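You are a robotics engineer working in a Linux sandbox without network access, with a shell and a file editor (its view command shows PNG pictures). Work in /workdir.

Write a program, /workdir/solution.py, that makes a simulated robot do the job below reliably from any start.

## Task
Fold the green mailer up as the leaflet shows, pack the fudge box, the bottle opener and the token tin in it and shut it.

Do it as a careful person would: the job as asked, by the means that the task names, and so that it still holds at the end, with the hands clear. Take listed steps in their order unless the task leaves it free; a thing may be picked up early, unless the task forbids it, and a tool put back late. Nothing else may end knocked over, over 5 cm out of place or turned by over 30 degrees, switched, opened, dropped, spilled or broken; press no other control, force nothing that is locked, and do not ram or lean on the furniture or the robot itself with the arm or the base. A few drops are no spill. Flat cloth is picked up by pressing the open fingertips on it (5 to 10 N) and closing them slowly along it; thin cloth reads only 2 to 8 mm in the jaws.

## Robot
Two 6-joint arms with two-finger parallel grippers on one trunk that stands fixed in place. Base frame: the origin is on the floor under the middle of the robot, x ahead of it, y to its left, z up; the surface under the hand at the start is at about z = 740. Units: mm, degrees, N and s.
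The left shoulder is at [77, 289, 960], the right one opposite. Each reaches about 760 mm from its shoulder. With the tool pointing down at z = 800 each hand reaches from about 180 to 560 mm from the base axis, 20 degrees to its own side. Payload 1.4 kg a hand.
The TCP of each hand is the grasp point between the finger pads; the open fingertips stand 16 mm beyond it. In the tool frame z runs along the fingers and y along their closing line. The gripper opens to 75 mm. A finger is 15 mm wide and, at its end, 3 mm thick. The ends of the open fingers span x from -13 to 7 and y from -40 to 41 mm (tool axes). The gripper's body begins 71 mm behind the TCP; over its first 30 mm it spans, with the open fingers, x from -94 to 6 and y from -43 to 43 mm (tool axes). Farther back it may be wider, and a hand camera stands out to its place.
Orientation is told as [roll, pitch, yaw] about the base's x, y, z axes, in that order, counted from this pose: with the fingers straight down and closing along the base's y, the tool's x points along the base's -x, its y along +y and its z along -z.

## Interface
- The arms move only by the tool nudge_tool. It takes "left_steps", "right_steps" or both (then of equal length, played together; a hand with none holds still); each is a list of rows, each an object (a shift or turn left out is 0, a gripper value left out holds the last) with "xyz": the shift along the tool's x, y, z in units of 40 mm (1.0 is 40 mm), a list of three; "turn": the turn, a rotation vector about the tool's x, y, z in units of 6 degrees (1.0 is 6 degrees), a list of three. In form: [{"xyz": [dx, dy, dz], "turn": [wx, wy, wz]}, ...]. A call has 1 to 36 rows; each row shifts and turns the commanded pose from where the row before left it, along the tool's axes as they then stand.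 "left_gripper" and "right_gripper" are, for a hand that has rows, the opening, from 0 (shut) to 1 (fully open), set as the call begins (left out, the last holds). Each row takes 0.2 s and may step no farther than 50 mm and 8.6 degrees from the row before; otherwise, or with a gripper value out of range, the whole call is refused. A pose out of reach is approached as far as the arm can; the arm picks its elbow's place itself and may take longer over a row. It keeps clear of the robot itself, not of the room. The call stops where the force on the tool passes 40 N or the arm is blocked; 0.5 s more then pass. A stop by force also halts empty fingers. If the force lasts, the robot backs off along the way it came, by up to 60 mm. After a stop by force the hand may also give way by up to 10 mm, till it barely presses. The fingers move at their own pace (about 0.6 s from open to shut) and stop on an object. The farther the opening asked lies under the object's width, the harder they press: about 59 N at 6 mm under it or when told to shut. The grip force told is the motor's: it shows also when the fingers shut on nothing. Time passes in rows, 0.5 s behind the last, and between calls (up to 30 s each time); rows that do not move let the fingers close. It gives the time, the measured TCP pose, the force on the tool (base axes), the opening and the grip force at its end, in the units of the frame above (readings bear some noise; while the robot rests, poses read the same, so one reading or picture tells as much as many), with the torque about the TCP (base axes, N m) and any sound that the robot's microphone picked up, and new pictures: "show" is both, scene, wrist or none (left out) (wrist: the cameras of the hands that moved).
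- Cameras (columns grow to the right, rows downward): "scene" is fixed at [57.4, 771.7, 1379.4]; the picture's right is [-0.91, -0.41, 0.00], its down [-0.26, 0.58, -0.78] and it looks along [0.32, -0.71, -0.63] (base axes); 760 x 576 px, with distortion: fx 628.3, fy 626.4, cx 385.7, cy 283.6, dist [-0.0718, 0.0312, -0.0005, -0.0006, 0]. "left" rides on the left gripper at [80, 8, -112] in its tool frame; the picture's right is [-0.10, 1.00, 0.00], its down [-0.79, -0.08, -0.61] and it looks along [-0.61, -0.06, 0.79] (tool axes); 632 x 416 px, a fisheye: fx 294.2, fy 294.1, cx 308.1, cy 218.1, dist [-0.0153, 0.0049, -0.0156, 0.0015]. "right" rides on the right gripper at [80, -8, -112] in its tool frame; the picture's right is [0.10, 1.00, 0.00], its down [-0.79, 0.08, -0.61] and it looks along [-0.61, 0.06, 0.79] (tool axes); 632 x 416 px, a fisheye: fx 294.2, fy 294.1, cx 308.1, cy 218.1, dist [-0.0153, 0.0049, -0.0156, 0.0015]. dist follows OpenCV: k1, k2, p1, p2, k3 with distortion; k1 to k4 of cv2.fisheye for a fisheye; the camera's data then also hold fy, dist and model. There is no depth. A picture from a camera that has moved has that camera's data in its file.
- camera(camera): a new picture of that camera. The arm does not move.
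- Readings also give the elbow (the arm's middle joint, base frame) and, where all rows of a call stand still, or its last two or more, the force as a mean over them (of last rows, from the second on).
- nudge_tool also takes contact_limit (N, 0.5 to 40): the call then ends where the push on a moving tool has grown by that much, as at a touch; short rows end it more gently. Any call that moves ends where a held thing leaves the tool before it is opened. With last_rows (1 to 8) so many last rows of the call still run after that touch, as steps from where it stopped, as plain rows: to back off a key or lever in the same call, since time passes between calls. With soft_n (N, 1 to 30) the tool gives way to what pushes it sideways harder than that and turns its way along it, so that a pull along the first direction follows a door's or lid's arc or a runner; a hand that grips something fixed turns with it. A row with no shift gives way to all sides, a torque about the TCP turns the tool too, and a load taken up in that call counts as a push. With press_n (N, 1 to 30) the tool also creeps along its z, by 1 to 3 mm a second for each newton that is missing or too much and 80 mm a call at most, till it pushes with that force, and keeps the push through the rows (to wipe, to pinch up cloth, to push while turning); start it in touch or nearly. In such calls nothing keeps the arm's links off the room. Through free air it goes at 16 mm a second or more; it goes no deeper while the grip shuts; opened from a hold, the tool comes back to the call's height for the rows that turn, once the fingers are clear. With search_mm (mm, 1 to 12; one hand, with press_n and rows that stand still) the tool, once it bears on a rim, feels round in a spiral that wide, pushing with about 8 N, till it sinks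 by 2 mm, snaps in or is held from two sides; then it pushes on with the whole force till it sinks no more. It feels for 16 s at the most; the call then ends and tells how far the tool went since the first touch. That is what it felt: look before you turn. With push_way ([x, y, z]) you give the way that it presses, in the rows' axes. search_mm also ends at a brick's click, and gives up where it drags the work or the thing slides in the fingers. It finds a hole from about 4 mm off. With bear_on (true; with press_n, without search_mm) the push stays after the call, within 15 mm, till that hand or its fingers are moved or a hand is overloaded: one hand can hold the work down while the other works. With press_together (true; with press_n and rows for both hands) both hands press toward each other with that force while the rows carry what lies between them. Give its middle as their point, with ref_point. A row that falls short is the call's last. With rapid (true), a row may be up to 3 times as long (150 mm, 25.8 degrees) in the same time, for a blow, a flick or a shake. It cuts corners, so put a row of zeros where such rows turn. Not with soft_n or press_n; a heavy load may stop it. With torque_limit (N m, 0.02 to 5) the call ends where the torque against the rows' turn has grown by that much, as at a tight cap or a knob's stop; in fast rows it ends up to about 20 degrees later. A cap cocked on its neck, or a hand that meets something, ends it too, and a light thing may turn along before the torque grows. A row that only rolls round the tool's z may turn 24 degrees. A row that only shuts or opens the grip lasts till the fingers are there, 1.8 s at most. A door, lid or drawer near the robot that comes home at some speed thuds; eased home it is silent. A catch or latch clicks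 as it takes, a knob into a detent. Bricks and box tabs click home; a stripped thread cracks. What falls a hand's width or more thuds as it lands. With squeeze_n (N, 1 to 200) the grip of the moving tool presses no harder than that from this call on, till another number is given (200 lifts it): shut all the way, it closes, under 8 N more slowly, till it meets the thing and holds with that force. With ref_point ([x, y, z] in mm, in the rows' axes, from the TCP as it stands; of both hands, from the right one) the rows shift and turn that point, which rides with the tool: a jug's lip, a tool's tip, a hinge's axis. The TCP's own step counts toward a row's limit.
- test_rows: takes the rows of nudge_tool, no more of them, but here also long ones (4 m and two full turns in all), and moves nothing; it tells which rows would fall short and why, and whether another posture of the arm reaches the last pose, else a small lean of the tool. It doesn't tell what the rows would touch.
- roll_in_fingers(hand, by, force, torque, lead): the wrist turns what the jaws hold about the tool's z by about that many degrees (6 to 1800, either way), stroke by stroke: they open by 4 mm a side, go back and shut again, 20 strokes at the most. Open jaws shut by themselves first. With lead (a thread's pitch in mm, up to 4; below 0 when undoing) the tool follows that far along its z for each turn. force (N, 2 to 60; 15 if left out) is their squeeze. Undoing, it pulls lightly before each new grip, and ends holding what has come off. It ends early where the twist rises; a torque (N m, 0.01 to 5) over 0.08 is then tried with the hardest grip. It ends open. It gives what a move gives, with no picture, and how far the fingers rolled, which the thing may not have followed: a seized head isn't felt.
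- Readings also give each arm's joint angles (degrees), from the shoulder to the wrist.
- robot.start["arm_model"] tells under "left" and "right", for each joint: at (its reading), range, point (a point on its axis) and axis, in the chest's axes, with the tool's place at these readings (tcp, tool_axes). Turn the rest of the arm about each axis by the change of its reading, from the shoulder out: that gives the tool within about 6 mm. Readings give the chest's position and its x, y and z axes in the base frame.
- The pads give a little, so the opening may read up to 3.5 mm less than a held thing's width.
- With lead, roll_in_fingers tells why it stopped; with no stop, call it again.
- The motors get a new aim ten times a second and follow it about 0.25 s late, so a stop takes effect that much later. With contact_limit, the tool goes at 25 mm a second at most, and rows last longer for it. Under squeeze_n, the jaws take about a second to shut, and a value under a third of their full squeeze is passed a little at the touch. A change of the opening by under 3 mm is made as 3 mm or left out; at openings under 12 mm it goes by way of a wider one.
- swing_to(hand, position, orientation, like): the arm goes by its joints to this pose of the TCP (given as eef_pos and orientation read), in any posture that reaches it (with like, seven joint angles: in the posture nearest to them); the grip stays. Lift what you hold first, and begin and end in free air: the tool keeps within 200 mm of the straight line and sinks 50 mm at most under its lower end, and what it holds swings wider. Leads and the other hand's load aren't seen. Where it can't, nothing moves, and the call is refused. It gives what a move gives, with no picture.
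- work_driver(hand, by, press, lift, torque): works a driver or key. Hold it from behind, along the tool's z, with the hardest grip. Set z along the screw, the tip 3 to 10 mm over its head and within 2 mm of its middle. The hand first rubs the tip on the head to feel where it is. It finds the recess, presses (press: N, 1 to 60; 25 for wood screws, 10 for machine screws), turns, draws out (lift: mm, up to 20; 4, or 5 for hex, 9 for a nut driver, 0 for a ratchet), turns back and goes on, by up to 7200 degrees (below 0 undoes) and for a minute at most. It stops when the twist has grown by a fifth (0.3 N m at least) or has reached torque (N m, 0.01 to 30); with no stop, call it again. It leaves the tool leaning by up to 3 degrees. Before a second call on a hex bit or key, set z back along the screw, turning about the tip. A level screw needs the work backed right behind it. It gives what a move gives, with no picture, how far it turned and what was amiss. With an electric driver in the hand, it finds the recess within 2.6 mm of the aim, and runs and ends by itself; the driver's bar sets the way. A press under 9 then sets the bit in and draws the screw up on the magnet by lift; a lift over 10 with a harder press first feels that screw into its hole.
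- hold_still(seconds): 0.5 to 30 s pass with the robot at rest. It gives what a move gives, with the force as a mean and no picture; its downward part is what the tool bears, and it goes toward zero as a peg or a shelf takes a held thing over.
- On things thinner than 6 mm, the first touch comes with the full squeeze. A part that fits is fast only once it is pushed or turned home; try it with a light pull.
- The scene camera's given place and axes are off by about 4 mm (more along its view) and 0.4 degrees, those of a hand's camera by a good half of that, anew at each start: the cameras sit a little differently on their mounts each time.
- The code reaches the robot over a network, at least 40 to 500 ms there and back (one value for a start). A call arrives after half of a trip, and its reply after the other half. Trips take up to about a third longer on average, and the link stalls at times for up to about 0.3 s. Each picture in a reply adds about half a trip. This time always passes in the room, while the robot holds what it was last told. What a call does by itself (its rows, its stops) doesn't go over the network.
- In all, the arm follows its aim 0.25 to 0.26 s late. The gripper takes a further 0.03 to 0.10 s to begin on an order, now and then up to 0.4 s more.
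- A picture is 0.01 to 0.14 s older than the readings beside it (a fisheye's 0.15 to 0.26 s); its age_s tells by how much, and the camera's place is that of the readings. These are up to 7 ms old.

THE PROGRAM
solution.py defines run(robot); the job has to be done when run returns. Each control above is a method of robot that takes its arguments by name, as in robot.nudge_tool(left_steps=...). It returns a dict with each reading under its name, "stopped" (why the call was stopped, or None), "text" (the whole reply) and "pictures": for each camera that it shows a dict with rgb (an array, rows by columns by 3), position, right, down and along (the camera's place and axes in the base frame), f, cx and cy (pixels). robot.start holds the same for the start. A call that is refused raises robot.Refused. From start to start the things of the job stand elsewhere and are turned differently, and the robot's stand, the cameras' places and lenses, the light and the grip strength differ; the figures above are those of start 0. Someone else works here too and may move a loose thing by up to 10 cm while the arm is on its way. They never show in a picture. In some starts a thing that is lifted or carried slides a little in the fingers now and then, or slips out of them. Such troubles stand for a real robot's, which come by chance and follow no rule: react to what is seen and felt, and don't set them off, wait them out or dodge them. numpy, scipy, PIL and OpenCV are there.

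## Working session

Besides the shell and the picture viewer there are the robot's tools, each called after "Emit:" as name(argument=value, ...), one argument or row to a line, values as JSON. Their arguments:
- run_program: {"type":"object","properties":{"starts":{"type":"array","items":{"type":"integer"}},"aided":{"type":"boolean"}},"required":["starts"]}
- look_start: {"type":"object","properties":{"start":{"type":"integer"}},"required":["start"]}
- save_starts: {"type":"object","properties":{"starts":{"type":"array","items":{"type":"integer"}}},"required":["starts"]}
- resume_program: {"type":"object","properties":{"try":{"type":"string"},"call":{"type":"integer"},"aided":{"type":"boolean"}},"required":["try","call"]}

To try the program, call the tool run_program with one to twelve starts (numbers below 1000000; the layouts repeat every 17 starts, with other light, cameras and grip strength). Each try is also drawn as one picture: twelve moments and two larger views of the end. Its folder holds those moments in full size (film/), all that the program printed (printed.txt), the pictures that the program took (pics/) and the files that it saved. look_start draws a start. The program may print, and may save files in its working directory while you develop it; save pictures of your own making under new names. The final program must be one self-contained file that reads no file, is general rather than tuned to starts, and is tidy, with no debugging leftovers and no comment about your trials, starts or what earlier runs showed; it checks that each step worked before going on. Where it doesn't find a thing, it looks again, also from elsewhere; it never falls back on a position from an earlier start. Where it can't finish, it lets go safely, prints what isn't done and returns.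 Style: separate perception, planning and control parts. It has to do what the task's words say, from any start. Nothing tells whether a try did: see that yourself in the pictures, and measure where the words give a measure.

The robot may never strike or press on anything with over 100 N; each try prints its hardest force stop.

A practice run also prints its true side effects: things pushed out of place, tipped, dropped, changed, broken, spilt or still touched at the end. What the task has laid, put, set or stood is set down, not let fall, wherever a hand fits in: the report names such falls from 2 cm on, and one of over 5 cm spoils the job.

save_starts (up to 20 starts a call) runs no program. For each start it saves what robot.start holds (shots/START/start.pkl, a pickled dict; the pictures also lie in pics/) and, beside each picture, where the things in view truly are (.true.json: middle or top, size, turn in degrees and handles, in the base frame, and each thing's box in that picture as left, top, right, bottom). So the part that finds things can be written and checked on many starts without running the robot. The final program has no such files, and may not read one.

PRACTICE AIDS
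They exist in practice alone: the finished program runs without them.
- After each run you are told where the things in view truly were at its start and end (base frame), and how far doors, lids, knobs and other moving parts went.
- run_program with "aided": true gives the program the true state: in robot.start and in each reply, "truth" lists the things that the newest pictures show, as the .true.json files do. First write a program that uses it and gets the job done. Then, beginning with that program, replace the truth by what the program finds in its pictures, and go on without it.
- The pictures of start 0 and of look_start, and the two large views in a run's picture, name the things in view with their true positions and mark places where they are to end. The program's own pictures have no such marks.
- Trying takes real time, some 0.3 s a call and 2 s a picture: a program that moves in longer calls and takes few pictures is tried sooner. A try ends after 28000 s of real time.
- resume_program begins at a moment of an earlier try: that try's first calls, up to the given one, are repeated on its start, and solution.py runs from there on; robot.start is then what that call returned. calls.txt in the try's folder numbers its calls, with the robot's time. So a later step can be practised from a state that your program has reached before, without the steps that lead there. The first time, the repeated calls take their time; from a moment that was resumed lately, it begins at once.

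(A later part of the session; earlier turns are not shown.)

```bash
cd /workdir && cat src/g_job.py
```

```text
# ======================================================================
# Control: the steps of the job
# ======================================================================

UP = np.array([0.0, 0, 1])
TABLE_FRICTION = 0.55
PIN = 18


def wall_force(angle, lever=52, width=190):
    """The push that holds a crease at this angle."""
    return 2.26 * width * np.radians(0.45 * angle + 5.5) / lever


def drag_spots(box, target, edge):
    """A spot on the flat card for each hand: far apart, on the table and in reach all the way."""
    grid = np.mgrid[-210:211:15, -105:271:15].reshape(2, -1).T
    ring = 14 * np.array([[1, 0], [0, 1], [-1, 0], [0, -1]])
    spots = np.array([p for p in grid if on_blank(p + ring).all()])
    tracks = np.array([apply(b, np.column_stack([spots, 0 * spots[:, 0]]))[:, :2] for b in blend(box, target, np.linspace(0, 1, 5))])
    on_base = (np.abs(spots) < [110, 70]).all(1)
    worth = []
    for side in (1, -1):
        far = np.linalg.norm(tracks - [60, 300 * side], axis=-1).max(0)
        worth.append(-2 * np.maximum(0, far - 500) - 60 * on_base - 1000 * (tracks[..., 0].min(0) < max(edge + 30, 305)))
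    apart = np.minimum((tracks[:, :, None, 1] - tracks[:, None, :, 1]).min(0), 300)
    left, right = np.unravel_index((apart + worth[0][:, None] + worth[1] - 0.01 * np.abs(spots).sum(1)).argmax(), apart.shape)
    return spots[left], spots[right]


class Job:
    def __init__(self, rig):
        self.rig = rig
        self.box = None
        self.angles = {}

    def arm_at(self, side):
        """The arm on the robot's left (-1) or right (1)."""
        return self.rig.left if side == LEFT else self.rig.right

    def lift(self, *arms, by=60):
        """Straight up; the fingers part first, so that nothing clings to them."""
        self.rig.move({arm: shift(0, 0, by) @ arm.goal for arm in arms}, grips={arm: max(arm.width, 14) for arm in arms}, wait=3)

    def park(self, *arms):
        self.rig.move({arm: hand([300, 380 if arm is self.rig.left else -380, 960]) for arm in arms}, speed=220)

    def come_down(self, poses, height=70, **options):
        """From above along the fingers, and slowly for the last bit."""
        self.rig.move({arm: [shift(*p[:3, 2] * z / p[2, 2]) @ p for z in (height, 15)] for arm, p in poses.items()},
                      speed=180, rest=2, **options)
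        self.rig.move({arm: shift(0, 0, 2) @ p for arm, p in poses.items()}, speed=40)

    def slide(self, spots, target, press=9):
        """Press a fingertip of each hand on the card, {arm: (spot, yaw)}, and carry it to the target pose."""
        boxes = blend(self.box, target, np.linspace(0, 1, 9))
        ways = {}
        for arm, (spot, yaw) in spots.items():
            track = np.array([apply(b, [*spot, BOARD]) for b in boxes])
            ways[arm] = hand(track, yaw, arm.easy_lean(track) + [0, 12 if arm is self.rig.left else -20])
        self.come_down({arm: way[0] for arm, way in ways.items()}, 110, grips={arm: 0 for arm in ways})
        self.rig.press({arm: -press * UP for arm in ways})
        self.rig.move({arm: way[1:] for arm, way in ways.items()}, speed=70, rest=2,
                      push={arm: press * (TABLE_FRICTION * unit(np.diff(way[:, :3, 3], axis=0)) - UP) for arm, way in ways.items()})
        for arm in ways: note("slid", arm, Bench(np.eye(4)))
        self.rig.move({arm: shift(0, 0, 6) @ arm.pose for arm in ways}, speed=40)
        self.lift(*ways, by=110)
        self.box = target

    def turn_sideways(self):
        self.edge = 325
        target = flat_pose(425, 0, 0)
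        for _ in range(5):
            off = gap(target, self.box)
            if np.linalg.norm(off[:2]) < 15 and abs(off[5]) < 5:
                return
            stage = blend(self.box, target, min(1, 65 / abs(off[5])))
            left, right = drag_spots(self.box, stage, self.edge)
            log(left, right)
            self.slide({self.rig.left: (left, -30), self.rig.right: (right, 30)}, stage)
            self.locate()

    def pinch_up(self, arm, bench, edge, out, span, yaw, lean, squeeze=8, tilts=(26, 38)):
        """Raise a flat flap a little: one pad takes its edge, the other stands on the card behind its crease."""
        rig = self.rig
        edge, out = np.array([*edge, 0.0]), np.array([*out, 0.0])
        axis, heel = np.cross(out, UP), edge - span * out + BOARD * UP

        def stance(width, tilt, back=0):
            return bench.place(turn_about(heel, tilt * axis) @ hand(heel + (width / 2 - back) * out, yaw, lean))

        above = stance(75, -2, (75 - span) * 0.4)
        rig.move({arm: [shift(0, 0, z) @ above for z in (60, 12)]}, grips={arm: 75}, rest=2, squeeze_n=squeeze)
        rig.settle(arm)
        rig.move({arm: above}, speed=30, rest=0)
        rig.press({arm: -5 * UP}, 0.3)
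        note("landed", arm, bench)
        rig.grip({arm: span})
        note("gathered", arm, bench)
        heel += ((bench.tip(arm) - heel) @ out - span / 2) * out
        rig.move({arm: stance(span, -2)}, push={arm: -6 * UP}, rest=0)
        rig.press({arm: bench.wrench(-18 * UP, -8 * out)}, 0.6)
        on_heel = bench.wrench(-18 * UP - 3 * out, -span / 2 * out)
        for top in tilts:
            rig.grip({arm: span - 6})
            note("shut", arm, bench)
            rig.move({arm: [stance(span, t) for t in np.linspace(0, top, 4)[1:]]}, push={arm: on_heel}, speed=150)
            note("tilted", arm, bench)
            if top < tilts[-1]:
                rig.move({arm: [stance(75, top), stance(75, top / 2), stance(75, 0)]}, grips={arm: 75}, speed=100,
                         push={arm: bench.wrench(-18 * UP, -25 * out)})
                note("again", arm, bench)
                rig.move({arm: stance(span, 0)}, push={arm: bench.wrench(-18 * UP, -25 * out)}, rest=0)
        rig.grip({arm: 75}, squeeze_n=200)
        rig.move({arm: shift(*bench.vector(25 * out + 60 * UP)) @ arm.goal}, speed=100)
        note("pinched", arm, bench)

    def sweep(self, worker, poses, forces, holder, stand, speed=60, rest=1):
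        """One hand pushes along poses while the other pins the base against that push."""
        forces = np.zeros((len(poses), 3)) + forces
        return self.rig.move({worker: poses, holder: [stand] * len(poses)}, speed=speed, rest=rest,
                             push={worker: forces, holder: forces * [-1, -1, 0] - PIN * UP})

    def drive(self, worker, poses, forces, holder, stand, bench, stride=2, gain=0.15):
        """Sweep in short stretches, and push harder or softer by how far the hand lags after each."""
        extra = aside = 0
        for first in range(0, len(poses), stride):
            part = slice(first, first + stride)
            ways = unit(forces[part])
            self.sweep(worker, poses[part], forces[part] + extra * ways + aside * bench.vector([1, 0, 0]), holder, stand, 70)
            note(f"drive {extra:.1f} {aside:.1f}", worker, bench)
            lag = gap(worker.goal, worker.pose)[:3]
            extra = np.clip(extra + gain * lag @ ways[-1], -2, 9)
            aside = np.clip(aside + 0.1 * lag @ bench.vector([1, 0, 0]), -3, 3)

    def push_wall(self, name, angles, bench, worker, grip, holder, stand, along=0, rest=3):
        """Push a long wall through these angles, near its top."""
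        def tip(angle):
            return on_panel(name, {name: angle}, [along, np.sign(PANELS[name][1][1]) * 111, -3.2])

        forces = [wall_force(a) * unit(tip(a + 1) - tip(a - 1)) if a > before else np.zeros(3)
                  for a, before in zip(angles, [2 * angles[0] - angles[1], *angles])]
        self.sweep(worker, bench.hand([tip(a) for a in angles], *grip), bench.vector(forces), holder, stand, 70, rest)
        note("pushed", worker, bench)

    def flatten(self, name, bench, worker, grips, holder, stand, along=0):
        """Press a long wall that leans far in almost flat, so that it springs back to upright."""
        def tip(angle):
            return on_panel(name, {name: angle}, [along, np.sign(PANELS[name][1][1]) * 112, -2])

        angles = np.array([148, 154, 160, 160, 160, 160])
        forces = [(wall_force(a) + 0.3 * (a - 138)) * unit(tip(a + 1) - tip(a - 1)) for a in angles]
        self.drive(worker, bench.hand([tip(a) for a in angles], *grips), bench.vector(forces), holder, stand, bench, 1, 0.4)

    def dwell(self, seconds=5):
        """A crease that is held for some seconds springs back less."""
        self.rig.take(self.rig.robot.hold_still(seconds=seconds))
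        note("held")

    def sideways_bench(self):
        """With +x toward the robot; also the arms by the front wall and by the lid."""
        near = -np.sign(self.box[0, 0])
        return Bench(self.box, near), self.arm_at(-near), self.arm_at(near)

    def loosen_ends(self):
        bench, by_front, by_lid = self.sideways_bench()
        self.rig.move({by_lid: bench.hand([0, 260, 110], 180, (15, 10))})
        self.pinch_up(by_front, bench, (30, -121.8), (0, -1), 67, 180, (22, 0))
        self.rig.move({by_front: bench.hand([30, -110, 110], 180, (15, -30))})
        self.locate()
        need("front wall", 8)
        self.pinch_up(by_lid, self.sideways_bench()[0], (0, 294.4), (0, 1), 65, 180, (22, 0))
        self.locate()
        need("tuck flap", 8)

    def fold_back(self):
        bench, holder, worker = self.sideways_bench()
        grip, stand = (180, (8, 52)), bench.hand([12, -32, 2], 180, (12, -52))
        self.come_down({worker: bench.hand([0, 307, 3], *grip), holder: stand}, 70, grips={worker: 0, holder: 0})
        self.rig.press({holder: -PIN * UP})
        self.sweep(worker, bench.hand([[0, 307, 5], [0, 282, 5]], *grip), bench.vector([0, -1, 0]), holder, stand, 40, 2)
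        note("under", worker, bench)
        tips = [on_panel("tuck", {"back": 42 * t, "lid": 18 * t, "tuck": 15 + 10 * t}, [0, 294.4, -3.2])
                - 14 * unit([0, 0.7, 1]) for t in np.linspace(0.15, 1, 7)]
        self.sweep(worker, bench.hand(tips, *grip), 0, holder, stand, 80)
        note("raised", worker, bench)
        tips = [on_panel("lid", {"back": b, "lid": l}, [0, y, -3.2]) for b, l, y in ((52, 18, 215), (60, 14, 170), (68, 8, 130))]
        self.sweep(worker, bench.hand(tips, *grip), bench.vector([[0, -1, 0.5], [0, -2.5, 0.5], [0, -4, 1]]), holder, stand, 80)
        note("slid", worker, bench)
        self.push_wall("back", np.linspace(75, 140, 6), bench, worker, grip, holder, stand, rest=0)
        self.flatten("back", bench, worker, (180, (8, 40)), holder, stand)
        self.push_wall("back", [140, 120, 100, 85, 70], bench, worker, grip, holder, stand, rest=0)
        self.rig.move({worker: bench.hand([0, 130, 50], *grip), holder: shift(*bench.vector([0, -100, 70])) @ holder.goal},
                      grips={holder: 14}, wait=3)
        self.angles.update(back=90, lid=-10, tuck=18)
        self.locate()

    def fold_front(self):
        bench, worker, stop = self.sideways_bench()
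        stand = bench.hand([30, 65, 0], 180, (10, 45))
        # wall angle, lean of the hand, the fingertips' y and z, force along y and z
        way = np.array([[19, 16, -136, 5, 0, 0], [19, 16, -120, 5, 4, 0], [27, 13, -118, 11, 6, 0],
                        [36, 10, -115, 17, 6, 0], [48, 6, -108, 25, 6, 0], [60, 3, -98, 32, 6, -0.5],
                        [75, 0, -83, 39, 6, -1], [90, 0, -67, 44, 6, -1.5], [105, 0, -49, 48, 7, -2],
                        [118, 10, -35, 47, 7.5, -3], [130, 20, -27, 42, 7.5, -5], [141, 28, -20, 35, 7.5, -7]])
        poses = bench.hand(np.column_stack([30 + 0 * way[:, 0], way[:, 2:4]]), 180, np.column_stack([15 + 0 * way[:, 0], -way[:, 1]]))
        forces = bench.vector(np.column_stack([0 * way[:, 0], way[:, 4:]]))
        self.come_down({worker: poses[0], stop: stand}, 45, grips={worker: 0, stop: 0})
        self.rig.press({stop: -PIN * UP})
        self.drive(worker, poses[1:], forces[1:], stop, stand, bench)
        self.flatten("front", bench, worker, (180, (15, -28)), stop, stand, 30)
        self.push_wall("front", [140, 120, 100, 85, 70], bench, worker, (180, (15, -25)), stop, stand, 30, 0)
        self.rig.move({worker: bench.hand([30, -130, 110], 180, (15, -20)), stop: shift(*bench.vector([0, 90, 70])) @ stop.goal}, wait=2)
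        self.angles.update(front=92)
        self.locate()

    def turn_square(self):
        bench, other, arm = self.sideways_bench()
        hold = bench.hand([45, -63, 42], 180, (6, -5))
        self.rig.move({arm: [bench.hand([40, 200, 275], 180, (15, 45)), bench.hand([55, -50, 270], 180, (20, 35)),
                             bench.hand([50, -63, 170], 180, (12, 0)), shift(0, 0, 60) @ hold],
                       other: [bench.hand([0, -330, 150], 180, (10, -10))] * 4}, speed=220)
        self.rig.move({arm: [shift(0, 0, 40) @ hold, hold]}, grips={arm: 45}, speed=120, rest=2)
        self.rig.grip({arm: 0})
        note("gripped", arm, bench)
        target = flat_pose(400, 0, -90)
        box, self.box = self.box, target
        self.rig.move({arm: blend(box, target, np.linspace(0, 1, 7)) @ inv(box) @ hold}, speed=120, rest=2)
        self.rig.grip({arm: 40})
        self.lift(arm)
        self.locate()

    def pin_base(self, side):
        """The other arm pins the base at its far end, while the arm on this side works."""
        holder = self.arm_at(-side)
        stand = Bench(self.box, -side).hand([48, -22, 2], 90, (13, -16))
        self.rig.move({holder: shift(0, 0, 110) @ stand}, grips={holder: 0}, speed=200, rest=0)
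        self.come_down({holder: stand}, 50)
        self.rig.press({holder: -PIN * UP})
        return holder, stand

    def fold_ears(self, side):
        bench, worker = Bench(self.box, side), self.arm_at(side)
        self.rig.move({worker: bench.hand([200, -10, 110], 35, (30, -10))}, grips={worker: 0})
        holder, stand = self.pin_base(side)
        # ear angle, the hand's yaw and lean
        for wall, way, grips in (("back", 1, [[-58, 50, 33, 0], [0, 45, 33, -3], [45, 30, 27, -28], [90, 22, 20, -38], [135, 22, 20, -38]]),
                                 ("front", -1, [[-58, 20, 25, -15], [90, 20, 22, -5], [135, 20, 27, 0]])):
            ear, grips = (wall + " ear", 1), np.array(grips)

            def tip(angle, lever=40):
                return on_panel(ear, {wall: 88, ear: angle}, [95 + lever, way * 75, -6])

            def pose(angle, lever=40):
                yaw, *lean = [np.interp(angle, grips[:, 0], column) for column in grips.T[1:]]
                return bench.hand(tip(angle, lever), yaw, lean)

            start = pose(-58, 47)
            self.sweep(worker, [shift(*bench.vector(v)) @ start for v in ([75, -35 * way, 45], [45, 0, 15], [0, 0, 0])], 0, holder, stand, 140, 0)
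            angles = np.linspace(-35, 135, 11)
            forces = [bench.vector(wall_force(a + 25, 40, 36) * unit((tip(a + 1) - tip(a - 1)) * [1, 1, 0])) for a in angles]
            self.sweep(worker, [pose(a) for a in angles[:6]], forces[:6], holder, stand, 80, 0)
            note(wall + " ear 50", worker, bench)
            self.sweep(worker, [pose(a) for a in angles[6:]], forces[6:], holder, stand, 80, 2)
            note(wall + " ear over", worker, bench)
            self.dwell(3)
            back = [pose(a) for a in (110, 80, 45)]
            self.sweep(worker, back + [shift(*bench.vector([55, -25 * way, 45])) @ back[-1]], 0, holder, stand, 130, 0)
            note("let go", worker, bench)
        self.lift(holder, by=110)
        self.locate()

    def raise_side(self, side):
        rig, worker, holder = self.rig, self.arm_at(side), self.arm_at(-side)
        outer, top, inner = (("outer", 1), ("top", 1), ("inner", 1))
        bench, far, lean = Bench(self.box, side), Bench(self.box, -side), (48, -8)
        hold = hand([35, -60, 44], 180, (8, 0))
        rig.move({holder: [far.place(shift(0, 0, z) @ hold) for z in (70, 40, 0)],
                  worker: bench.hand([[255, -15, z] for z in (110, 60, 25)], 90, lean)}, grips={holder: 45, worker: 0}, rest=2)
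        rig.grip({holder: 0})
        in_hand = inv(holder.pose) @ self.box
        rig.move({holder: far.place(turn_about([98, 0, 0], [0, 8, 0]) @ hold)}, push={holder: 1.0 * UP}, speed=60)
        note("tipped", holder, far)
        rig.move({worker: bench.hand([[245, -15, 9], [216, -15, 9]], 90, lean)}, speed=60)
        note("under", worker, bench)
        rig.move({holder: far.place(hold)}, speed=60)
        self.box = laid_flat(holder.pose @ in_hand)
        bench = Bench(self.box, side)
        rig.grip({holder: 30})
        log(self.box[:2, 3], yaw_of(self.box))
        note("down", holder, far)
        self.lift(holder, by=40)
        holder, stand = self.pin_base(side)
        tips = [on_panel(inner, {outer: 45 * t, top: 17 * t, inner: 15 * t}, [228.7, -15, -3.2])
                - 13 * unit([0.6, 0, 1]) for t in np.linspace(0.25, 1, 5)]
        self.sweep(worker, bench.hand(tips + [[125, -15, 75]], 90, lean), bench.vector([-1, 0, 0.5]), holder, stand, 70)
        note("raised", worker, bench)
        self.held = stand

    def roll_side(self, side):
        rig, worker, holder, stand, bench = self.rig, self.arm_at(side), self.arm_at(-side), self.held, Bench(self.box, side)

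        def straddle(width, tilt, height, out=0):
            toe = np.array([100.5 + out, -20, height])
            return bench.place(turn_about(toe, [0, tilt, 0]) @ hand(toe - [width / 2, 0, 0], 90, (0, -16)))

        rig.grip({worker: 47})
        self.sweep(worker, [straddle(47, 48, 53, 8)], bench.vector([-2, 0, 0]), holder, stand, 80)
        note("upright", worker, bench)
        self.sweep(worker, [straddle(47, 32, 53, 2), straddle(47, 18, 54)], bench.vector([-1, 0, -1.5]), holder, stand, 80, 2)
        note("rolled", worker, bench)
        push = np.array([-1, 0, -2.0])
        for tilt, height in ((12, 52), (5, 44), (0, 33)):
            push[0] += 0.25 * (gap(worker.goal, worker.pose)[:3] @ bench.vector([1, 0, 0]))
            self.sweep(worker, [straddle(47, tilt, height)], bench.vector(push), holder, stand, 60, 2)
            note(f"down {push[0]:.1f}", worker, bench)
            push += [-0.7, 0, -0.7]
        rig.move({worker: straddle(28, -3, 16)}, push={worker: bench.vector([-2, 0, -4])}, speed=40, grips={worker: 28}, rest=1)
        note("near", worker, bench)
        rig.move({worker: straddle(11, 0, 20)}, push={worker: bench.vector([-1, 0, 0])}, speed=30, grips={worker: 0}, rest=3)
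        note("shut", worker, bench)
        rig.move({worker: straddle(11, -5, 18)}, push={worker: -8 * UP}, speed=30, grips={worker: 0}, squeeze_n=16)
        note("tilt", worker, bench)
        rig.move({worker: straddle(11, -3, 9)}, push={worker: -18 * UP}, speed=15)
        note("dragged", worker, bench)
        rig.move({worker: straddle(11, 0, 18)}, grips={worker: 45}, rest=3)
        note("open", worker, bench)
        rig.grip({worker: 0}, squeeze_n=9)
        note("felt", worker, bench)
        rig.grip({worker: 45}, squeeze_n=200)
        rig.move({worker: straddle(11, 5, 85)})
        note("up", worker, bench)
        self.come_down({worker: bench.hand([92, -15, 65], 50, (14, -16))}, 22, grips={worker: 0})
        rig.press({worker: -20 * UP})
        note("pressed", worker, bench)
        self.lift(worker, holder, by=100)
        self.angles.update(back=87.5, front=87.5)
        self.locate()

    def fold_wings(self):
        rig, wing = self.rig, ("wing", 1)
        benches = {self.arm_at(side): Bench(self.box, side) for side in (LEFT, RIGHT)}
        leans = {rig.left: 38, rig.right: 30}

        def hold(arm, lid, angle):
            on_wing = inv(panel_poses({"back": 90})[wing]) @ hand([122, 59, 136], 180, (leans[arm], 0))
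            return benches[arm].place(panel_poses({"back": 89, "lid": lid, wing: angle})[wing] @ on_wing)

        def go(stages, **options):
            rig.move({arm: [hold(arm, *stage) for stage in stages] for arm in benches}, **options)
            for arm, b in benches.items(): note("wing", arm, b)

        rig.move({arm: [b.hand([175, -20, 150], 135, (30, -10)), shift(*b.vector([60, 0, 25])) @ hold(arm, -7, 0)]
                  for arm, b in benches.items()}, grips={arm: 65 for arm in benches})
        go([(-7, 0)], speed=80, rest=2)
        rig.grip({arm: 0 for arm in benches})
        go([(-5, a) for a in np.linspace(0, 50, 4)], speed=120)
        go([(-3, a) for a in np.linspace(50, 95, 4)], speed=120, rest=2)
        go([(10, 95), (22, 96)], speed=100)
        go([(32, 96), (40, 96)], speed=100, rest=2)
        self.angles.update({"lid": 40, ("wing", 1): 90, ("wing", -1): 90})

    def leave_wing(self, side):
        arm, bench = self.arm_at(side), Bench(self.box, side)
        self.rig.grip({arm: 20})
        out = shift(*bench.vector([0, -19, 30])) @ arm.goal
        self.rig.move({arm: [out, shift(*bench.vector([40, 6, 12])) @ out, bench.hand([165, -30, 150], 90, (25, -30))]})

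    def tuck_in(self):
        rig, worker, holder, bench = self.rig, self.arm_at(LEFT), self.arm_at(RIGHT), Bench(self.box)
        stand = bench.hand([95, 5, 66], 90, (35, -5))

        def tip(lid, angle):
            return on_panel("tuck", {"back": 89, "lid": lid, "tuck": angle}, [5, 277, -4])

        def pose(lid, angle):
            return bench.hand(tip(lid, angle), 0, (-15, -np.interp(lid + angle, [60, 160], [22, 45])))

        self.leave_wing(LEFT)
        note("let go", worker, bench)
        on_lid = [bench.hand(on_panel("lid", {"back": 89, "lid": a}, [-45, 205, -3]), 90, (-22, -5)) for a in (38, 42, 57)]
        rig.move({worker: [shift(*bench.vector(v)) @ on_lid[0] for v in ([-110, 10, 45], [0, 10, 30])]})
        rig.move({worker: on_lid[1]}, grips={worker: 0}, speed=60, push={worker: -1.5 * UP})
        note("on lid", worker, bench)
        self.leave_wing(RIGHT)
        note("let go", worker, bench)
        rig.move({worker: on_lid[2]}, speed=60, push={worker: -3 * UP})
        note("lid down", worker, bench)
        rig.move({holder: shift(*bench.vector([25, 0, 25])) @ stand})
        rig.move({holder: shift(*bench.vector([0, 0, 12])) @ stand}, grips={holder: 0}, wait=2, rest=2)
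        rig.settle(holder)
        rig.move({holder: stand}, speed=40)
        rig.press({holder: -PIN * UP})
        note("pinned", holder, bench)
        rig.move({worker: [shift(0, 0, 75) @ on_lid[2], shift(0, 0, 25) @ pose(30, 18)]})
        note("above tuck", worker, bench)
        for lid, angle in ((48, 22), (50, 35), (52, 52), (52, 70), (52, 86), (52, 100), (54, 112), (62, 113), (70, 113)):
            force = wall_force(angle, 40, 165) * unit(tip(lid, angle + 1) - tip(lid, angle - 1)) - 1.5 * UP * (lid > 55)
            self.sweep(worker, [pose(lid, angle)], bench.vector(force), holder, stand, 60)
            note(f"tuck {lid} {angle}", worker, bench)
        rig.move({worker: [shift(*bench.vector(v)) @ pose(70, 113) for v in ([0, -25, 15], [0, -25, 75])]})
        rig.move({holder: [shift(*bench.vector(v)) @ stand for v in ([20, 0, 20], [90, 0, 70])]}, grips={holder: 14}, wait=2)
        self.angles.update(lid=70, tuck=110)
        self.locate()

    def shut_lid(self):
        rig, worker, bench = self.rig, self.arm_at(LEFT), Bench(self.box)
        grip = 45, (-8, -15)
        rig.move({worker: bench.hand([0, -35, 135], *grip)}, grips={worker: 0})
        for z, force in ((100, 3), (85, 5), (72, 6), (62, 7)):
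            rig.move({worker: bench.hand([0, -35, z], *grip)}, push={worker: -force * UP}, speed=40)
            note("shutting", worker, bench)
        self.dwell()
        self.lift(worker, by=100)
        self.dwell()
        self.locate()

    STEPS = ["turn_sideways", "loosen_ends", "fold_back", "fold_front", "turn_square", "fold_ears 1", "fold_ears -1", "raise_side 1", "roll_side 1", "raise_side -1", "roll_side -1", "fold_wings", "tuck_in", "shut_lid"]
```

```bash
cd /workdir && cat src/e_see.py x/dev.py x/cal.py x/dbg.py mk lg plan.py dry.py
```

```text
# ======================================================================
# Perception: the flat blank
# ======================================================================

def rim_edges(view, camera, reach):
    """Where green gives way to the table near each rim point; camera is in the blank's frame."""
    uv, seen = view.project(RIM, camera)
    tangent = unit(view.project(RIM + np.cross(RIM_NORMALS, [0, 0, 1]), camera)[0] - uv)
    normal = tangent[:, ::-1] * [1, -1]
    normal *= np.sign(((view.project(RIM + RIM_NORMALS, camera)[0] - uv) * normal).sum(1))[:, None]
    steps = np.arange(-reach - 4, reach + 4.1, 0.5)
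    colour = view.sample(uv[:, None] + steps[:, None] * normal[:, None], cv2.GaussianBlur(view.rgb, (0, 0), 0.7))
    green, red = colour[..., 1] - colour[..., 0], colour[..., 0]
    drop = green[:, 6:-10] - green[:, 10:-6]
    i, k = np.arange(len(RIM)), np.clip(drop.argmax(1), 1, drop.shape[1] - 2)
    a, b, c = drop[i, k - 1], drop[i, k], drop[i, k + 1]
    offset = steps[k + 8] + 0.5 * np.clip(0.5 * (a - c) / (a - 2 * b + c - 1e-6), -1, 1)
    seen &= (green[i, k + 2] > 5) & (green[i, k + 15] < -18) & (red[i, k + 15] > 1.3 * red[i, k + 2])
    return uv + offset[:, None] * normal, normal, seen


def fit_camera_to_blank(view, camera, reaches=(35, 25, 12, 6, 3, 3)):
    """The camera's pose in the flat blank's frame, from a guess of it; None if too little of the rim fits."""
    step = np.zeros(6)
    for reach in reaches:
        edges, normal, seen = rim_edges(view, nudged(camera, step), reach)
        if seen.sum() < 30:
            return None

        def misfit(s):
            across = ((view.project(RIM[seen], nudged(camera, s))[0] - edges[seen]) * normal[seen]).sum(1)
            return np.concatenate([across, s[:3] / 40, s[3:] / 10])

        fit = optimize.least_squares(misfit, step, loss="cauchy", f_scale=reach / 5, x_scale=[1, 1, 1, .3, .3, .3])
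        step = fit.x
    return nudged(camera, step) if (np.abs(fit.fun[:-6]) < 0.7).sum() >= 100 else None
JOB=None
def note(t,arm=None,bench=None):
    rig=JOB.rig;x=[]
    if arm:
        B=bench.frame[:3,:3].T
        x=[bench.tip(arm),'lag',B@gap(arm.goal,arm.pose)[:3],'load',B@arm.load,'w',arm.width,'F',[int(np.linalg.norm(a.force)) for a in rig.arms]]
    log(round(rig.reply['t'],1),t,*x,tru(rig.reply))
    if any(x['name']=='green mailer' and x['centre'][2]<700 for x in rig.reply.get('truth',[])): raise Trouble('fell')
_take=Rig.take
def _t(self,reply):
    _take(self,reply)
    for l in reply.get('text','').split('\n'):
        if l.strip() and not l.startswith(('t:','left','right','chest','truth','stops so','stopped in')) and not globals().get('DRY'): log('  TXT',reply.get('t'),l[:150])
    k=set(reply)-KEYS;KEYS.update(k)
KEYS=set()
Rig.take=_t
def need(n,a):
    if not globals().get('DRY') and (ang(JOB.rig,n) or 0)<a: raise Trouble(n+' too low')
def true_locate(self):
    if globals().get('DRY'): return
    self.rig.look();T=self.rig.seen['truth'];self.rig.reply=dict(self.rig.reply,truth=T)
    t=[t for t in T if t['name']=='green mailer']
    if t:self.box=flat_pose(*t[0]['centre'][:2],t[0]['yaw'])
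    if t and t[0]['centre'][2]<700: raise Trouble('fell')
    note('located')
if AID: Job.locate=true_locate
def state(job): return ({a.name:{n:v for n,v in a.__dict__.items() if n!='chain'} for a in job.rig.arms},{k:v for k,v in job.__dict__.items() if k!='rig'})
def run(robot):
    global JOB
    if FROM=='cal':
        rig,k=restore(robot,'/workdir/runs/005_start16/cal.pkl');job=Job(rig);job.box=k['M']
    elif FROM:
        S=pickle.load(open(FROM,'rb'));rig=Rig.__new__(Rig);rig.robot=robot;rig.reply=robot.start;rig.arms=S['arms'];job=Job(rig)
        for i,n in enumerate(('left','right')):
            a=Arm.__new__(Arm);a.__dict__=S['arms'][i];c=Chain.__new__(Chain);c.__dict__=a.chain;a.chain=c;setattr(rig,n,a)
        rig.arms=[rig.left,rig.right];job.__dict__.update(S['job'])
    else: job=Job(Rig(robot));rig=job.rig
    JOB=job
    if globals().get('DRY'): robot.sync(rig)
    def mark(n):
        pickle.dump(dict(arms=[dict(a.__dict__,chain=a.chain.__dict__) for a in rig.arms],job={k:v for k,v in job.__dict__.items() if k!='rig'},t=rig.reply['t']),open(n.replace(' ','_')+'.pkl','wb'))
        log('==',n,rig.reply['t'])
    S=[s if isinstance(s,str) else s for s in Job.STEPS];i=S.index(FIRST);j=S.index(LAST)
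    try:
        for s in S[i:j+1]:
            mark(s);w=s.split();getattr(job,w[0])(*map(int,w[1:]))
        mark('end')
    except Trouble as e: log('TROUBLE',e);print('trouble',e)
def calibrate(rig,M):
    for arm,s in((rig.left,1),(rig.right,-1)):
        other=rig.right if s==1 else rig.left
        rig.move({other:hand([300,-s*380,960]),arm:hand([330,s*200,940],-20*s)},grips={arm:75})
        c=M[:3,3]
        tips=[]
        for dx,dy,z,yaw,lx,ly in[(20,30,160,-20,-20,10),(40,60,110,-50,-20,20),(-40,90,90,20,0,30),(60,-40,80,-70,-30,10),(0,-40,130,0,-35,-10),(-70,20,70,-100,-20,15),(50,110,70,40,-20,10),(20,0,90,-35,-30,-10)]:
            rig.move({arm:hand(c+[dx,s*dy,z],s*yaw,(lx,s*ly))},rest=3)
            v=rig.look(arm);cam=fit_camera_to_blank(v,inv(M)@v.pose)
            t=finger_tips(v,arm.nominal_mount)
            if t is not None:
                tips.append(t);t=np.median(tips,0)
                d=optimize.least_squares(lambda d:np.r_[(v.project(FINGER_CORNERS,shift(*d)@arm.nominal_mount)[0]-t).ravel()/.6,d/2],np.zeros(3)).x
                arm.mount=shift(*d)@arm.nominal_mount
            if cam is None: log('nofit');continue
            e=gap(M@cam@inv(arm.mount),arm.pose@shift(*-TIP));tr=gap(arm.pose,arm.goal)
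            arm.sightings.append((arm.link_q,0,cam));w=arm.calibrate([M])
            log(arm.name,'pred err',e,'track',tr,w,len(tips))
        log(arm.errors,arm.mount[:3,3]-arm.nominal_mount[:3,3])
def save(rig,name,**k):
    pickle.dump(({a.name:{n:v for n,v in a.__dict__.items() if n!='chain'} for a in rig.arms},{a.name:a.chain.__dict__ for a in rig.arms},k),open(name,'wb'))
def restore(robot,f):
    A,C,k=pickle.load(open(f,'rb'));rig=Rig.__new__(Rig);rig.robot=robot;rig.arms=[]
    for n in('left','right'):
        a=Arm.__new__(Arm);a.__dict__=A[n];a.chain=Chain.__new__(Chain);a.chain.__dict__=C[n];setattr(rig,n,a);rig.arms.append(a)
    rig.reply=robot.start
    for a in rig.arms:
        if not hasattr(a,'lags'): a.lags=np.array([-FRICTION_LAG,FRICTION_LAG]);a.run_up=np.zeros(6)
    return rig,k

def probe(rig,arm,poses):
    q,m=arm.joints_for(np.array(poses));P=arm.chain.read_pose(q);st=inv(np.concatenate([[arm.aim],P[:-1]]))@P
    t=rig.robot.test_rows(**{arm.name+'_steps':[{"xyz":(s[:3,3]/40).tolist(),"turn":(unrot(s)/6).tolist()} for s in st]})['text']
    return t,m.max()
def arc(name,a,rho,along=0,off=0):
    _,c,w,_=PANELS[name];w=np.array([*w,0.]);u=np.array([abs(w[1]),abs(w[0]),0.]);z=np.array([0,0,1.]);a=np.radians(a)
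    return np.array([*c,BOARD/2])+u*along+rho*(w*np.cos(a)+z*np.sin(a))+off*(w*np.sin(a)-z*np.cos(a))
def ang(rig,n):
    for t in rig.reply.get('truth',[]):
        if t['name']=='green mailer '+n: return t['now']
def snapshots(rig):
    """dev: pickle the rig after every reply, keyed by the robot's time"""
    f=open('snap.pkl','wb');take=Rig.take
    def t(self,reply):
        take(self,reply)
        pickle.dump((round(reply['t'],2),{a.name:{n:v for n,v in a.__dict__.items() if n!='chain'} for a in self.arms}),f);f.flush()
    Rig.take=t
def resume(robot,run):
    rig,k=restore(robot,'/workdir/runs/005_start16/cal.pkl')
    if run:
        f=open(f'/workdir/runs/{run}_start16/snap.pkl','rb');S=[]
        while 1:
            try:S.append(pickle.load(f))
            except EOFError:break
        t,A=min(S,key=lambda s:abs(s[0]-robot.start['t']))
        for a in rig.arms:a.__dict__.update(A[a.name])
        log('resumed',t,robot.start['t'])
    snapshots(rig);return rig,k
def true_M(rig):
    t=[t for t in rig.reply['truth'] if t['name']=='green mailer'][0]
    return flat_pose(*t['centre'][:2],t['yaw'])
import pickle, json, os, sys, time
LOG=open('log.txt','w')
def _f(x):
    if isinstance(x,np.ndarray): return np.round(x.astype(float),1).tolist()
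    if isinstance(x,(float,np.floating)): return round(float(x),2)
    if isinstance(x,dict): return {k:_f(v) for k,v in x.items()}
    if isinstance(x,(list,tuple)): return [_f(v) for v in x]
    return x
def log(*a): print(*[_f(x) for x in a],file=LOG,flush=True)
def tru(reply):
    o={}
    for t in reply.get('truth',[]):
        n=t['name'].replace('green mailer ','').replace('left','L').replace('right','R').replace(' wall','')
        if 'now' in t: o[n]=t['now'] if abs(t["now"])>1.2 else None
        elif n=='green mailer': o['M']=t['centre']+[t['yaw'],t['tilt']]
    return ' '.join(f'{k}={v}' for k,v in sorted(o.items()) if v is not None)
#!/usr/bin/env python3
"""./mk RUN[:mark] FIRST LAST [noaid]: RUN = run number, 'cal' or '-'"""
import sys,glob,os,pickle,subprocess
os.chdir('/workdir');run,first,last=sys.argv[1:4];aid='noaid' not in sys.argv;frm=None;start=16
if run=='cal': frm='cal';print('resume 005_start16 call 35')
elif run[0]=='-': start=int(run[1:] or 16)
else:
    run,_,m=run.partition(':');d=glob.glob(f'/workdir/runs/{int(run):03d}_*')[0];start=int(d.split('start')[1])
    frm=f"{d}/{(m or first).replace(' ','_')}.pkl"
    if not os.path.exists(frm): frm=d+'/end.pkl'
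    t=pickle.load(open(frm,'rb'))['t'];C=[l.split() for l in open(d+'/calls.txt') if l.split() and l.split()[0].isdigit()]
    c=min(C,key=lambda c:abs(float(c[1])-t));print('resume',os.path.basename(d),'call',c[0],'t',t,c[1],os.path.basename(frm))
src=''.join(open(f).read() for f in sorted(glob.glob('src/[a-y]_*.py')))
open('/tmp/lib.py','w').write(src)
open('solution.py','w').write(src+open('x/dbg.py').read()+open('x/cal.py').read()+f'FROM={frm!r};FIRST={first!r};LAST={last!r};AID={aid}\n'+open('x/dev.py').read())
if 'nodry' not in sys.argv: print(subprocess.run(['python3','dry.py',str(start%17)],capture_output=True,text=True,stdin=subprocess.DEVNULL,).stdout[-3500:])
#!/usr/bin/env python3
"""print the log of the last run; only changed truths"""
import sys,re,glob
d=sorted(glob.glob('/workdir/runs/*'+(sys.argv[1] if len(sys.argv)>1 else '')+'*'))[-1];old={}
for l in open(d+'/log.txt'):
    l=l.rstrip();T=re.findall(r'((?:[LR] )?[A-Za-z]+(?: ear| wing| flap)?)=(\[[^]]*\]|[-0-9.]+)',l.replace('lid wing','wing'))
    l=re.sub(r' ?((?:[LR] )?[A-Za-z]+(?: ear| wing| flap)?)=(\[[^]]*\]|[-0-9.]+)','',l.replace('lid wing','wing'))
    o=[]
    for k,v in T:
        v=eval(v);a=v if isinstance(v,list) else [v]
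        if k not in old or max(abs(x-y) for x,y in zip(a,old[k]))>1.05: old[k]=a;o.append(f'{k}={v}')
    if T:
        for k in list(old):
            if k not in dict(T) : o.append(k+'=_');del old[k]
    print(re.sub(r'(\d)\.0\b',r'\1',(l+' | '+' '.join(o)).replace(', ',' '))[:260])
"""interactive clearance helper"""
import sys,pickle;sys.path.insert(0,'/workdir');sys.path.insert(0,'/tmp')
from lib import *
from hull import hull,ball
np.set_printoptions(precision=0,suppress=True,linewidth=160)
ST=pickle.load(open('/workdir/shots/16/start.pkl','rb'));ARM={1:Arm('right',ST),-1:Arm('left',ST)}
def polydist(o,p):
    a=o[None];b=np.roll(o,-1,0)[None];p=p[:,None];t=np.clip(((p-a)*(b-a)).sum(-1)/((b-a)**2).sum(-1),0,1)
    d=np.linalg.norm(p-a-t[...,None]*(b-a),axis=-1).min(1)
    c=((a[...,1]>p[...,1])!=(b[...,1]>p[...,1]))&(p[...,0]<(b[...,0]-a[...,0])*(p[...,1]-a[...,1])/(b[...,1]-a[...,1]+1e-9)+a[...,0])
    return np.where(c.sum(1)%2,0,d)
def cloud(side,pose,w=0):
    a=ARM[side];q,m=a.joints_for(pose[None]);q=q[0];T=pose@shift(*-TIP)
    C={k:apply(T,v) for k,v in hull(w,-side).items()}
    P,pts,ax=a.chain.links(q);off=T[:3,3]-P[:3,3];j4,el=pts[3]+off,pts[2]+off;wr=apply(T,[-43,0,-166]);out=ax[4]*np.sign(ax[4]@(pts[4]+off-wr))
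    for n,c,r in(('j5m',wr+65*out,35),('j5n',j4+50*out,30),('j4',j4,35),('f1',j4+.2*(el-j4),32),('f2',j4+.45*(el-j4),32)): C[n]=ball(c,r,150)
    marg=np.minimum(q-a.chain.limits[:,0],a.chain.limits[:,1]-q)
    return C,m[0],marg
def clear(side,pose,box,angles,names=('lid','tuck',('wing',1),('wing',-1)),w=0,skip=('tip',)):
    C,m,marg=cloud(side,pose,w);PP=panel_poses(angles);best=(99,'')
    for k,c in C.items():
        if k in skip: continue
        for n in names:
            L=apply(inv(box@PP[n]),c);L=L[np.abs(L[:,2])<best[0]]
            if len(L):
                d=np.hypot(L[:,2]-1.3,polydist(np.array(PANELS[n][3]),L[:,:2])).min()
                if d<best[0]: best=(d,f'{k}-{n if isinstance(n,str) else n[0]}')
        if c[:,2].min()-740<best[0] and k!='finger': best=(c[:,2].min()-740,k+'-table')
        d=np.linalg.norm(np.maximum(0,np.maximum(c-[163,440,855],[-200,-440,815]-c)),axis=-1).min()-22
        if d<best[0]: best=(d,k+'-stand')
    return best[0],best[1],m,marg.min(),marg.argmin()+1
def show(*a,**k):
    r=clear(*a,**k);return f'{r[0]:.0f}:{r[1]} j{r[4]}:{r[3]:.0f}'+(f' MISS{r[2]:.0f}' if r[2]>1 else '')
p0=np.array([[-3,0,5,12],[-25,0,-35,25],[-43,25,-85,30],[-43,-25,-85,30],[-70,0,-85,28],[-43,0,-130,32],[85,8,-118,25],[30,0,-118,20],[-43,0,-166,35]],float)
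RAD=np.r_[p0[:,3],35,30,35,32,32];NM=['tip','fing','bodyA','bodyB','bodyC','motor','cam','boom','j5','j5m','j5n','j4','fore1','fore2']
def sph(side,pose):
    a=ARM[side];q=a.joints_for(pose[None])[0][0]
    P,pts,ax=a.chain.links(q);c=apply(P,p0[:,:3]*[1,-side,1])
    j4,el=pts[3],pts[2];w=c[8];out=ax[4]*np.sign(ax[4]@(pts[4]-w))
    return np.vstack([c,w+65*out,j4+50*out,j4,j4+.2*(el-j4),j4+.45*(el-j4)])
def apart(L,R):
    d=np.linalg.norm(sph(-1,L)[:,None]-sph(1,R),axis=-1)-RAD[:,None]-RAD;i=np.unravel_index(d.argmin(),d.shape)
    return f'{d.min():.0f}:{NM[i[0]]}-{NM[i[1]]}'
"""kinematic stand-in: checks syntax, reach and row limits of solution.py"""
import sys;sys.stderr=sys.stdout
import sys,os,pickle,runpy,numpy as np
os.makedirs('/tmp/dry',exist_ok=True);os.chdir('/tmp/dry')
G=runpy.run_path('/workdir/solution.py');g=G['run'].__globals__
from scipy.spatial.transform import Rotation
p0=np.array([[-3,0,5,12],[-25,0,-35,25],[-43,25,-85,30],[-43,-25,-85,30],[-70,0,-85,28],[-43,0,-130,32],[85,8,-118,25],[30,0,-118,20],[-43,0,-166,35]],float)
RAD=np.r_[p0[:,3],35,30,35,32,32];NM=['tip','fing','bodyA','bodyB','bodyC','motor','cam','boom','j5','j5m','j5n','j4','fore1','fore2']
def sph(a,q):
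    P,pts,ax=a.chain.links(q);c=g['apply'](P,p0[:,:3]*[1,1 if a.name=='left' else -1,1])
    j4,el=pts[3],pts[2];w=c[8];out=ax[4]*np.sign(ax[4]@(pts[4]-w))
    return np.vstack([c,w+65*out,j4+50*out,j4,j4+.2*(el-j4),j4+.45*(el-j4)])
WARN=[]
sys.path.insert(0,'/workdir');from hull import hull,ball
def polydist(o,p):
    a=o[None];b=np.roll(o,-1,0)[None];p=p[:,None];t=np.clip(((p-a)*(b-a)).sum(-1)/((b-a)**2).sum(-1),0,1)
    d=np.linalg.norm(p-a-t[...,None]*(b-a),axis=-1).min(1)
    c=((a[...,1]>p[...,1])!=(b[...,1]>p[...,1]))&(p[...,0]<(b[...,0]-a[...,0])*(p[...,1]-a[...,1])/(b[...,1]-a[...,1]+1e-9)+a[...,0])
    return np.where(c.sum(1)%2,0,d)
import traceback
def where():
    F=[f for f in traceback.extract_stack() if 'solution' in f.filename];f=F[1];return f.name+' '+f.line[:60].replace('self.','')+(' >'+F[2].line[:30] if F[2].name not in('move','send','sweep','press','grip') else '')
class Robot:
    class Refused(Exception): pass
    def __init__(s,n):
        s.start=pickle.load(open(f'/workdir/shots/{n}/start.pkl','rb'));s.r=dict(s.start);s.n=0
        s.a={h:g['Arm'](h,s.start) for h in('left','right')}
    def sync(s,rig):
        for a in rig.arms: s.a[a.name].aim=a.aim;s.a[a.name].q=a.q
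    def nudge_tool(s,**k):
        s.n+=1;T={};Q={'left':[],'right':[]}
        for h,a in s.a.items():
            rows=k.get(h+'_steps',[]);assert len(rows)<=36;T[h]=[] if rows else [sph(a,a.q)]
            for row in rows:
                d=np.array(row.get('xyz',[0,0,0]))*40;w=np.array(row.get('turn',[0,0,0]))*6
                assert np.linalg.norm(d)<=50 and np.linalg.norm(w)<=8.6,(d,w)
                a.aim=a.aim@g['frame'](g['rot'](w),d);q=a.chain.solve(a.aim,a.q)[0];f=g['FRICTION_LAG'];a.q=np.clip(a.q,q-f,q+f);T[h].append(sph(a,a.q));Q[h].append(a.q)
            P=a.chain.read_pose(a.q);s.r[h+'_eef_pos']=P[:3,3];s.r[h+'_orientation']=Rotation.from_matrix(P[:3,:3]@g['DOWN']).as_euler('xyz',degrees=True)
            s.r[h+'_joint angles']=np.insert(a.q,2,0)
            if h+'_gripper' in k: s.r[h+'_gripper_width']=75*k[h+'_gripper']
        d=np.linalg.norm(np.array(T['left'])[:,:,None]-np.array(T['right'])[:,None],axis=-1)-RAD[:,None]-RAD
        if d.min()<22: i=np.unravel_index(d.argmin(),d.shape);WARN.append(f"{where()}: {d.min():.0f} {NM[i[1]]}-{NM[i[2]]}")
        for h in T:
            c=np.array(T[h])[...,:3];d=np.linalg.norm(np.maximum(0,np.maximum(c-[163,440,855],[-200,-440,815]-c)),axis=-1)-RAD
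            if d.min()<22: WARN.append(f"{where()}: stand {d.min():.0f} {h} {NM[d.min(0).argmin()]}")
            J=g.get('JOB')
            if J and J.angles.get('back') and Q[h]:
                a=s.a[h];H=hull(s.r[h+'_gripper_width'],1 if h=='left' else -1);PP=g['panel_poses'](J.angles)
                err=J.rig.left.errors if h=='left' else J.rig.right.errors
                qs=np.array(Q[h]);qs=np.vstack([qs,(qs[1:]+qs[:-1])/2]);TP=a.chain.true_pose(qs,err);best={}
                C={k:np.einsum('nij,pj->npi',TP[:,:3,:3],v)+TP[:,None,:3,3] for k,v in H.items()}
                off=TP[:,:3,3]-a.chain.read_pose(qs)[:,:3,3];S=np.array([sph(a,q) for q in qs])+off[:,None]
                for i in range(9,14): C[NM[i]]=S[:,i,None]+ball((0,0,0),RAD[i])
                for n in J.__dict__.get('avoid',('lid','tuck',('wing',1),('wing',-1))):
                    for kk,c in C.items():
                        if kk=='tip': continue
                        L=g['apply'](np.linalg.inv(J.box@PP[n]),c.reshape(-1,3));L=L[np.abs(L[:,2])<15]
                        if len(L):
                            d=np.hypot(L[:,2]-1.3,polydist(np.array(g['PANELS'][n][3]),L[:,:2])).min()
                            if d<10 and d<best.get(n,(99,))[0]: best[n]=(d,kk)
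                if best: WARN.append(f"{where()}: {h} "+' '.join(f'{n}:{k}={d:.0f}' for n,(d,k) in best.items()))
                z=min((c[...,2].min()-740,k) for k,c in C.items() if k!='tip')
                if z[0]<4: WARN.append(f"{where()}: {h} table {z[1]}={z[0]:.0f}")
        s.r['t']+=.7+.2*max(len(k.get(h+'_steps',[])) for h in s.a);return dict(s.r)
    def camera(s,camera): return dict(s.r)
    def swing_to(s,hand,position,orientation):
        s.a[hand].aim=g['frame'](Rotation.from_euler('xyz',orientation,degrees=True).as_matrix()@g['DOWN'],position);return s.nudge_tool(**{hand+'_steps':[{}]})
    def hold_still(s,seconds): s.r['t']+=seconds;return dict(s.r)
    def test_rows(s,**k): return dict(s.r,text='ok')
r=Robot(int(sys.argv[1]) if len(sys.argv)>1 else 16)
if 'resume' in g:
    o=g['resume']
    def rs(*a):
        r.start['t']=1e9;x=o(*a);r.sync(x[0]);return x
    g['resume']=rs
    g['true_M']=lambda rig:g['flat_pose'](*g.get('DRY_M',(450,5,-92)))
g['DRY']=True;g['STIFFNESS']*=1000
g['run'](r);print('dry ok',r.n,'calls',round(r.r['t']),'s');print('\n'.join(dict.fromkeys(WARN)))
```

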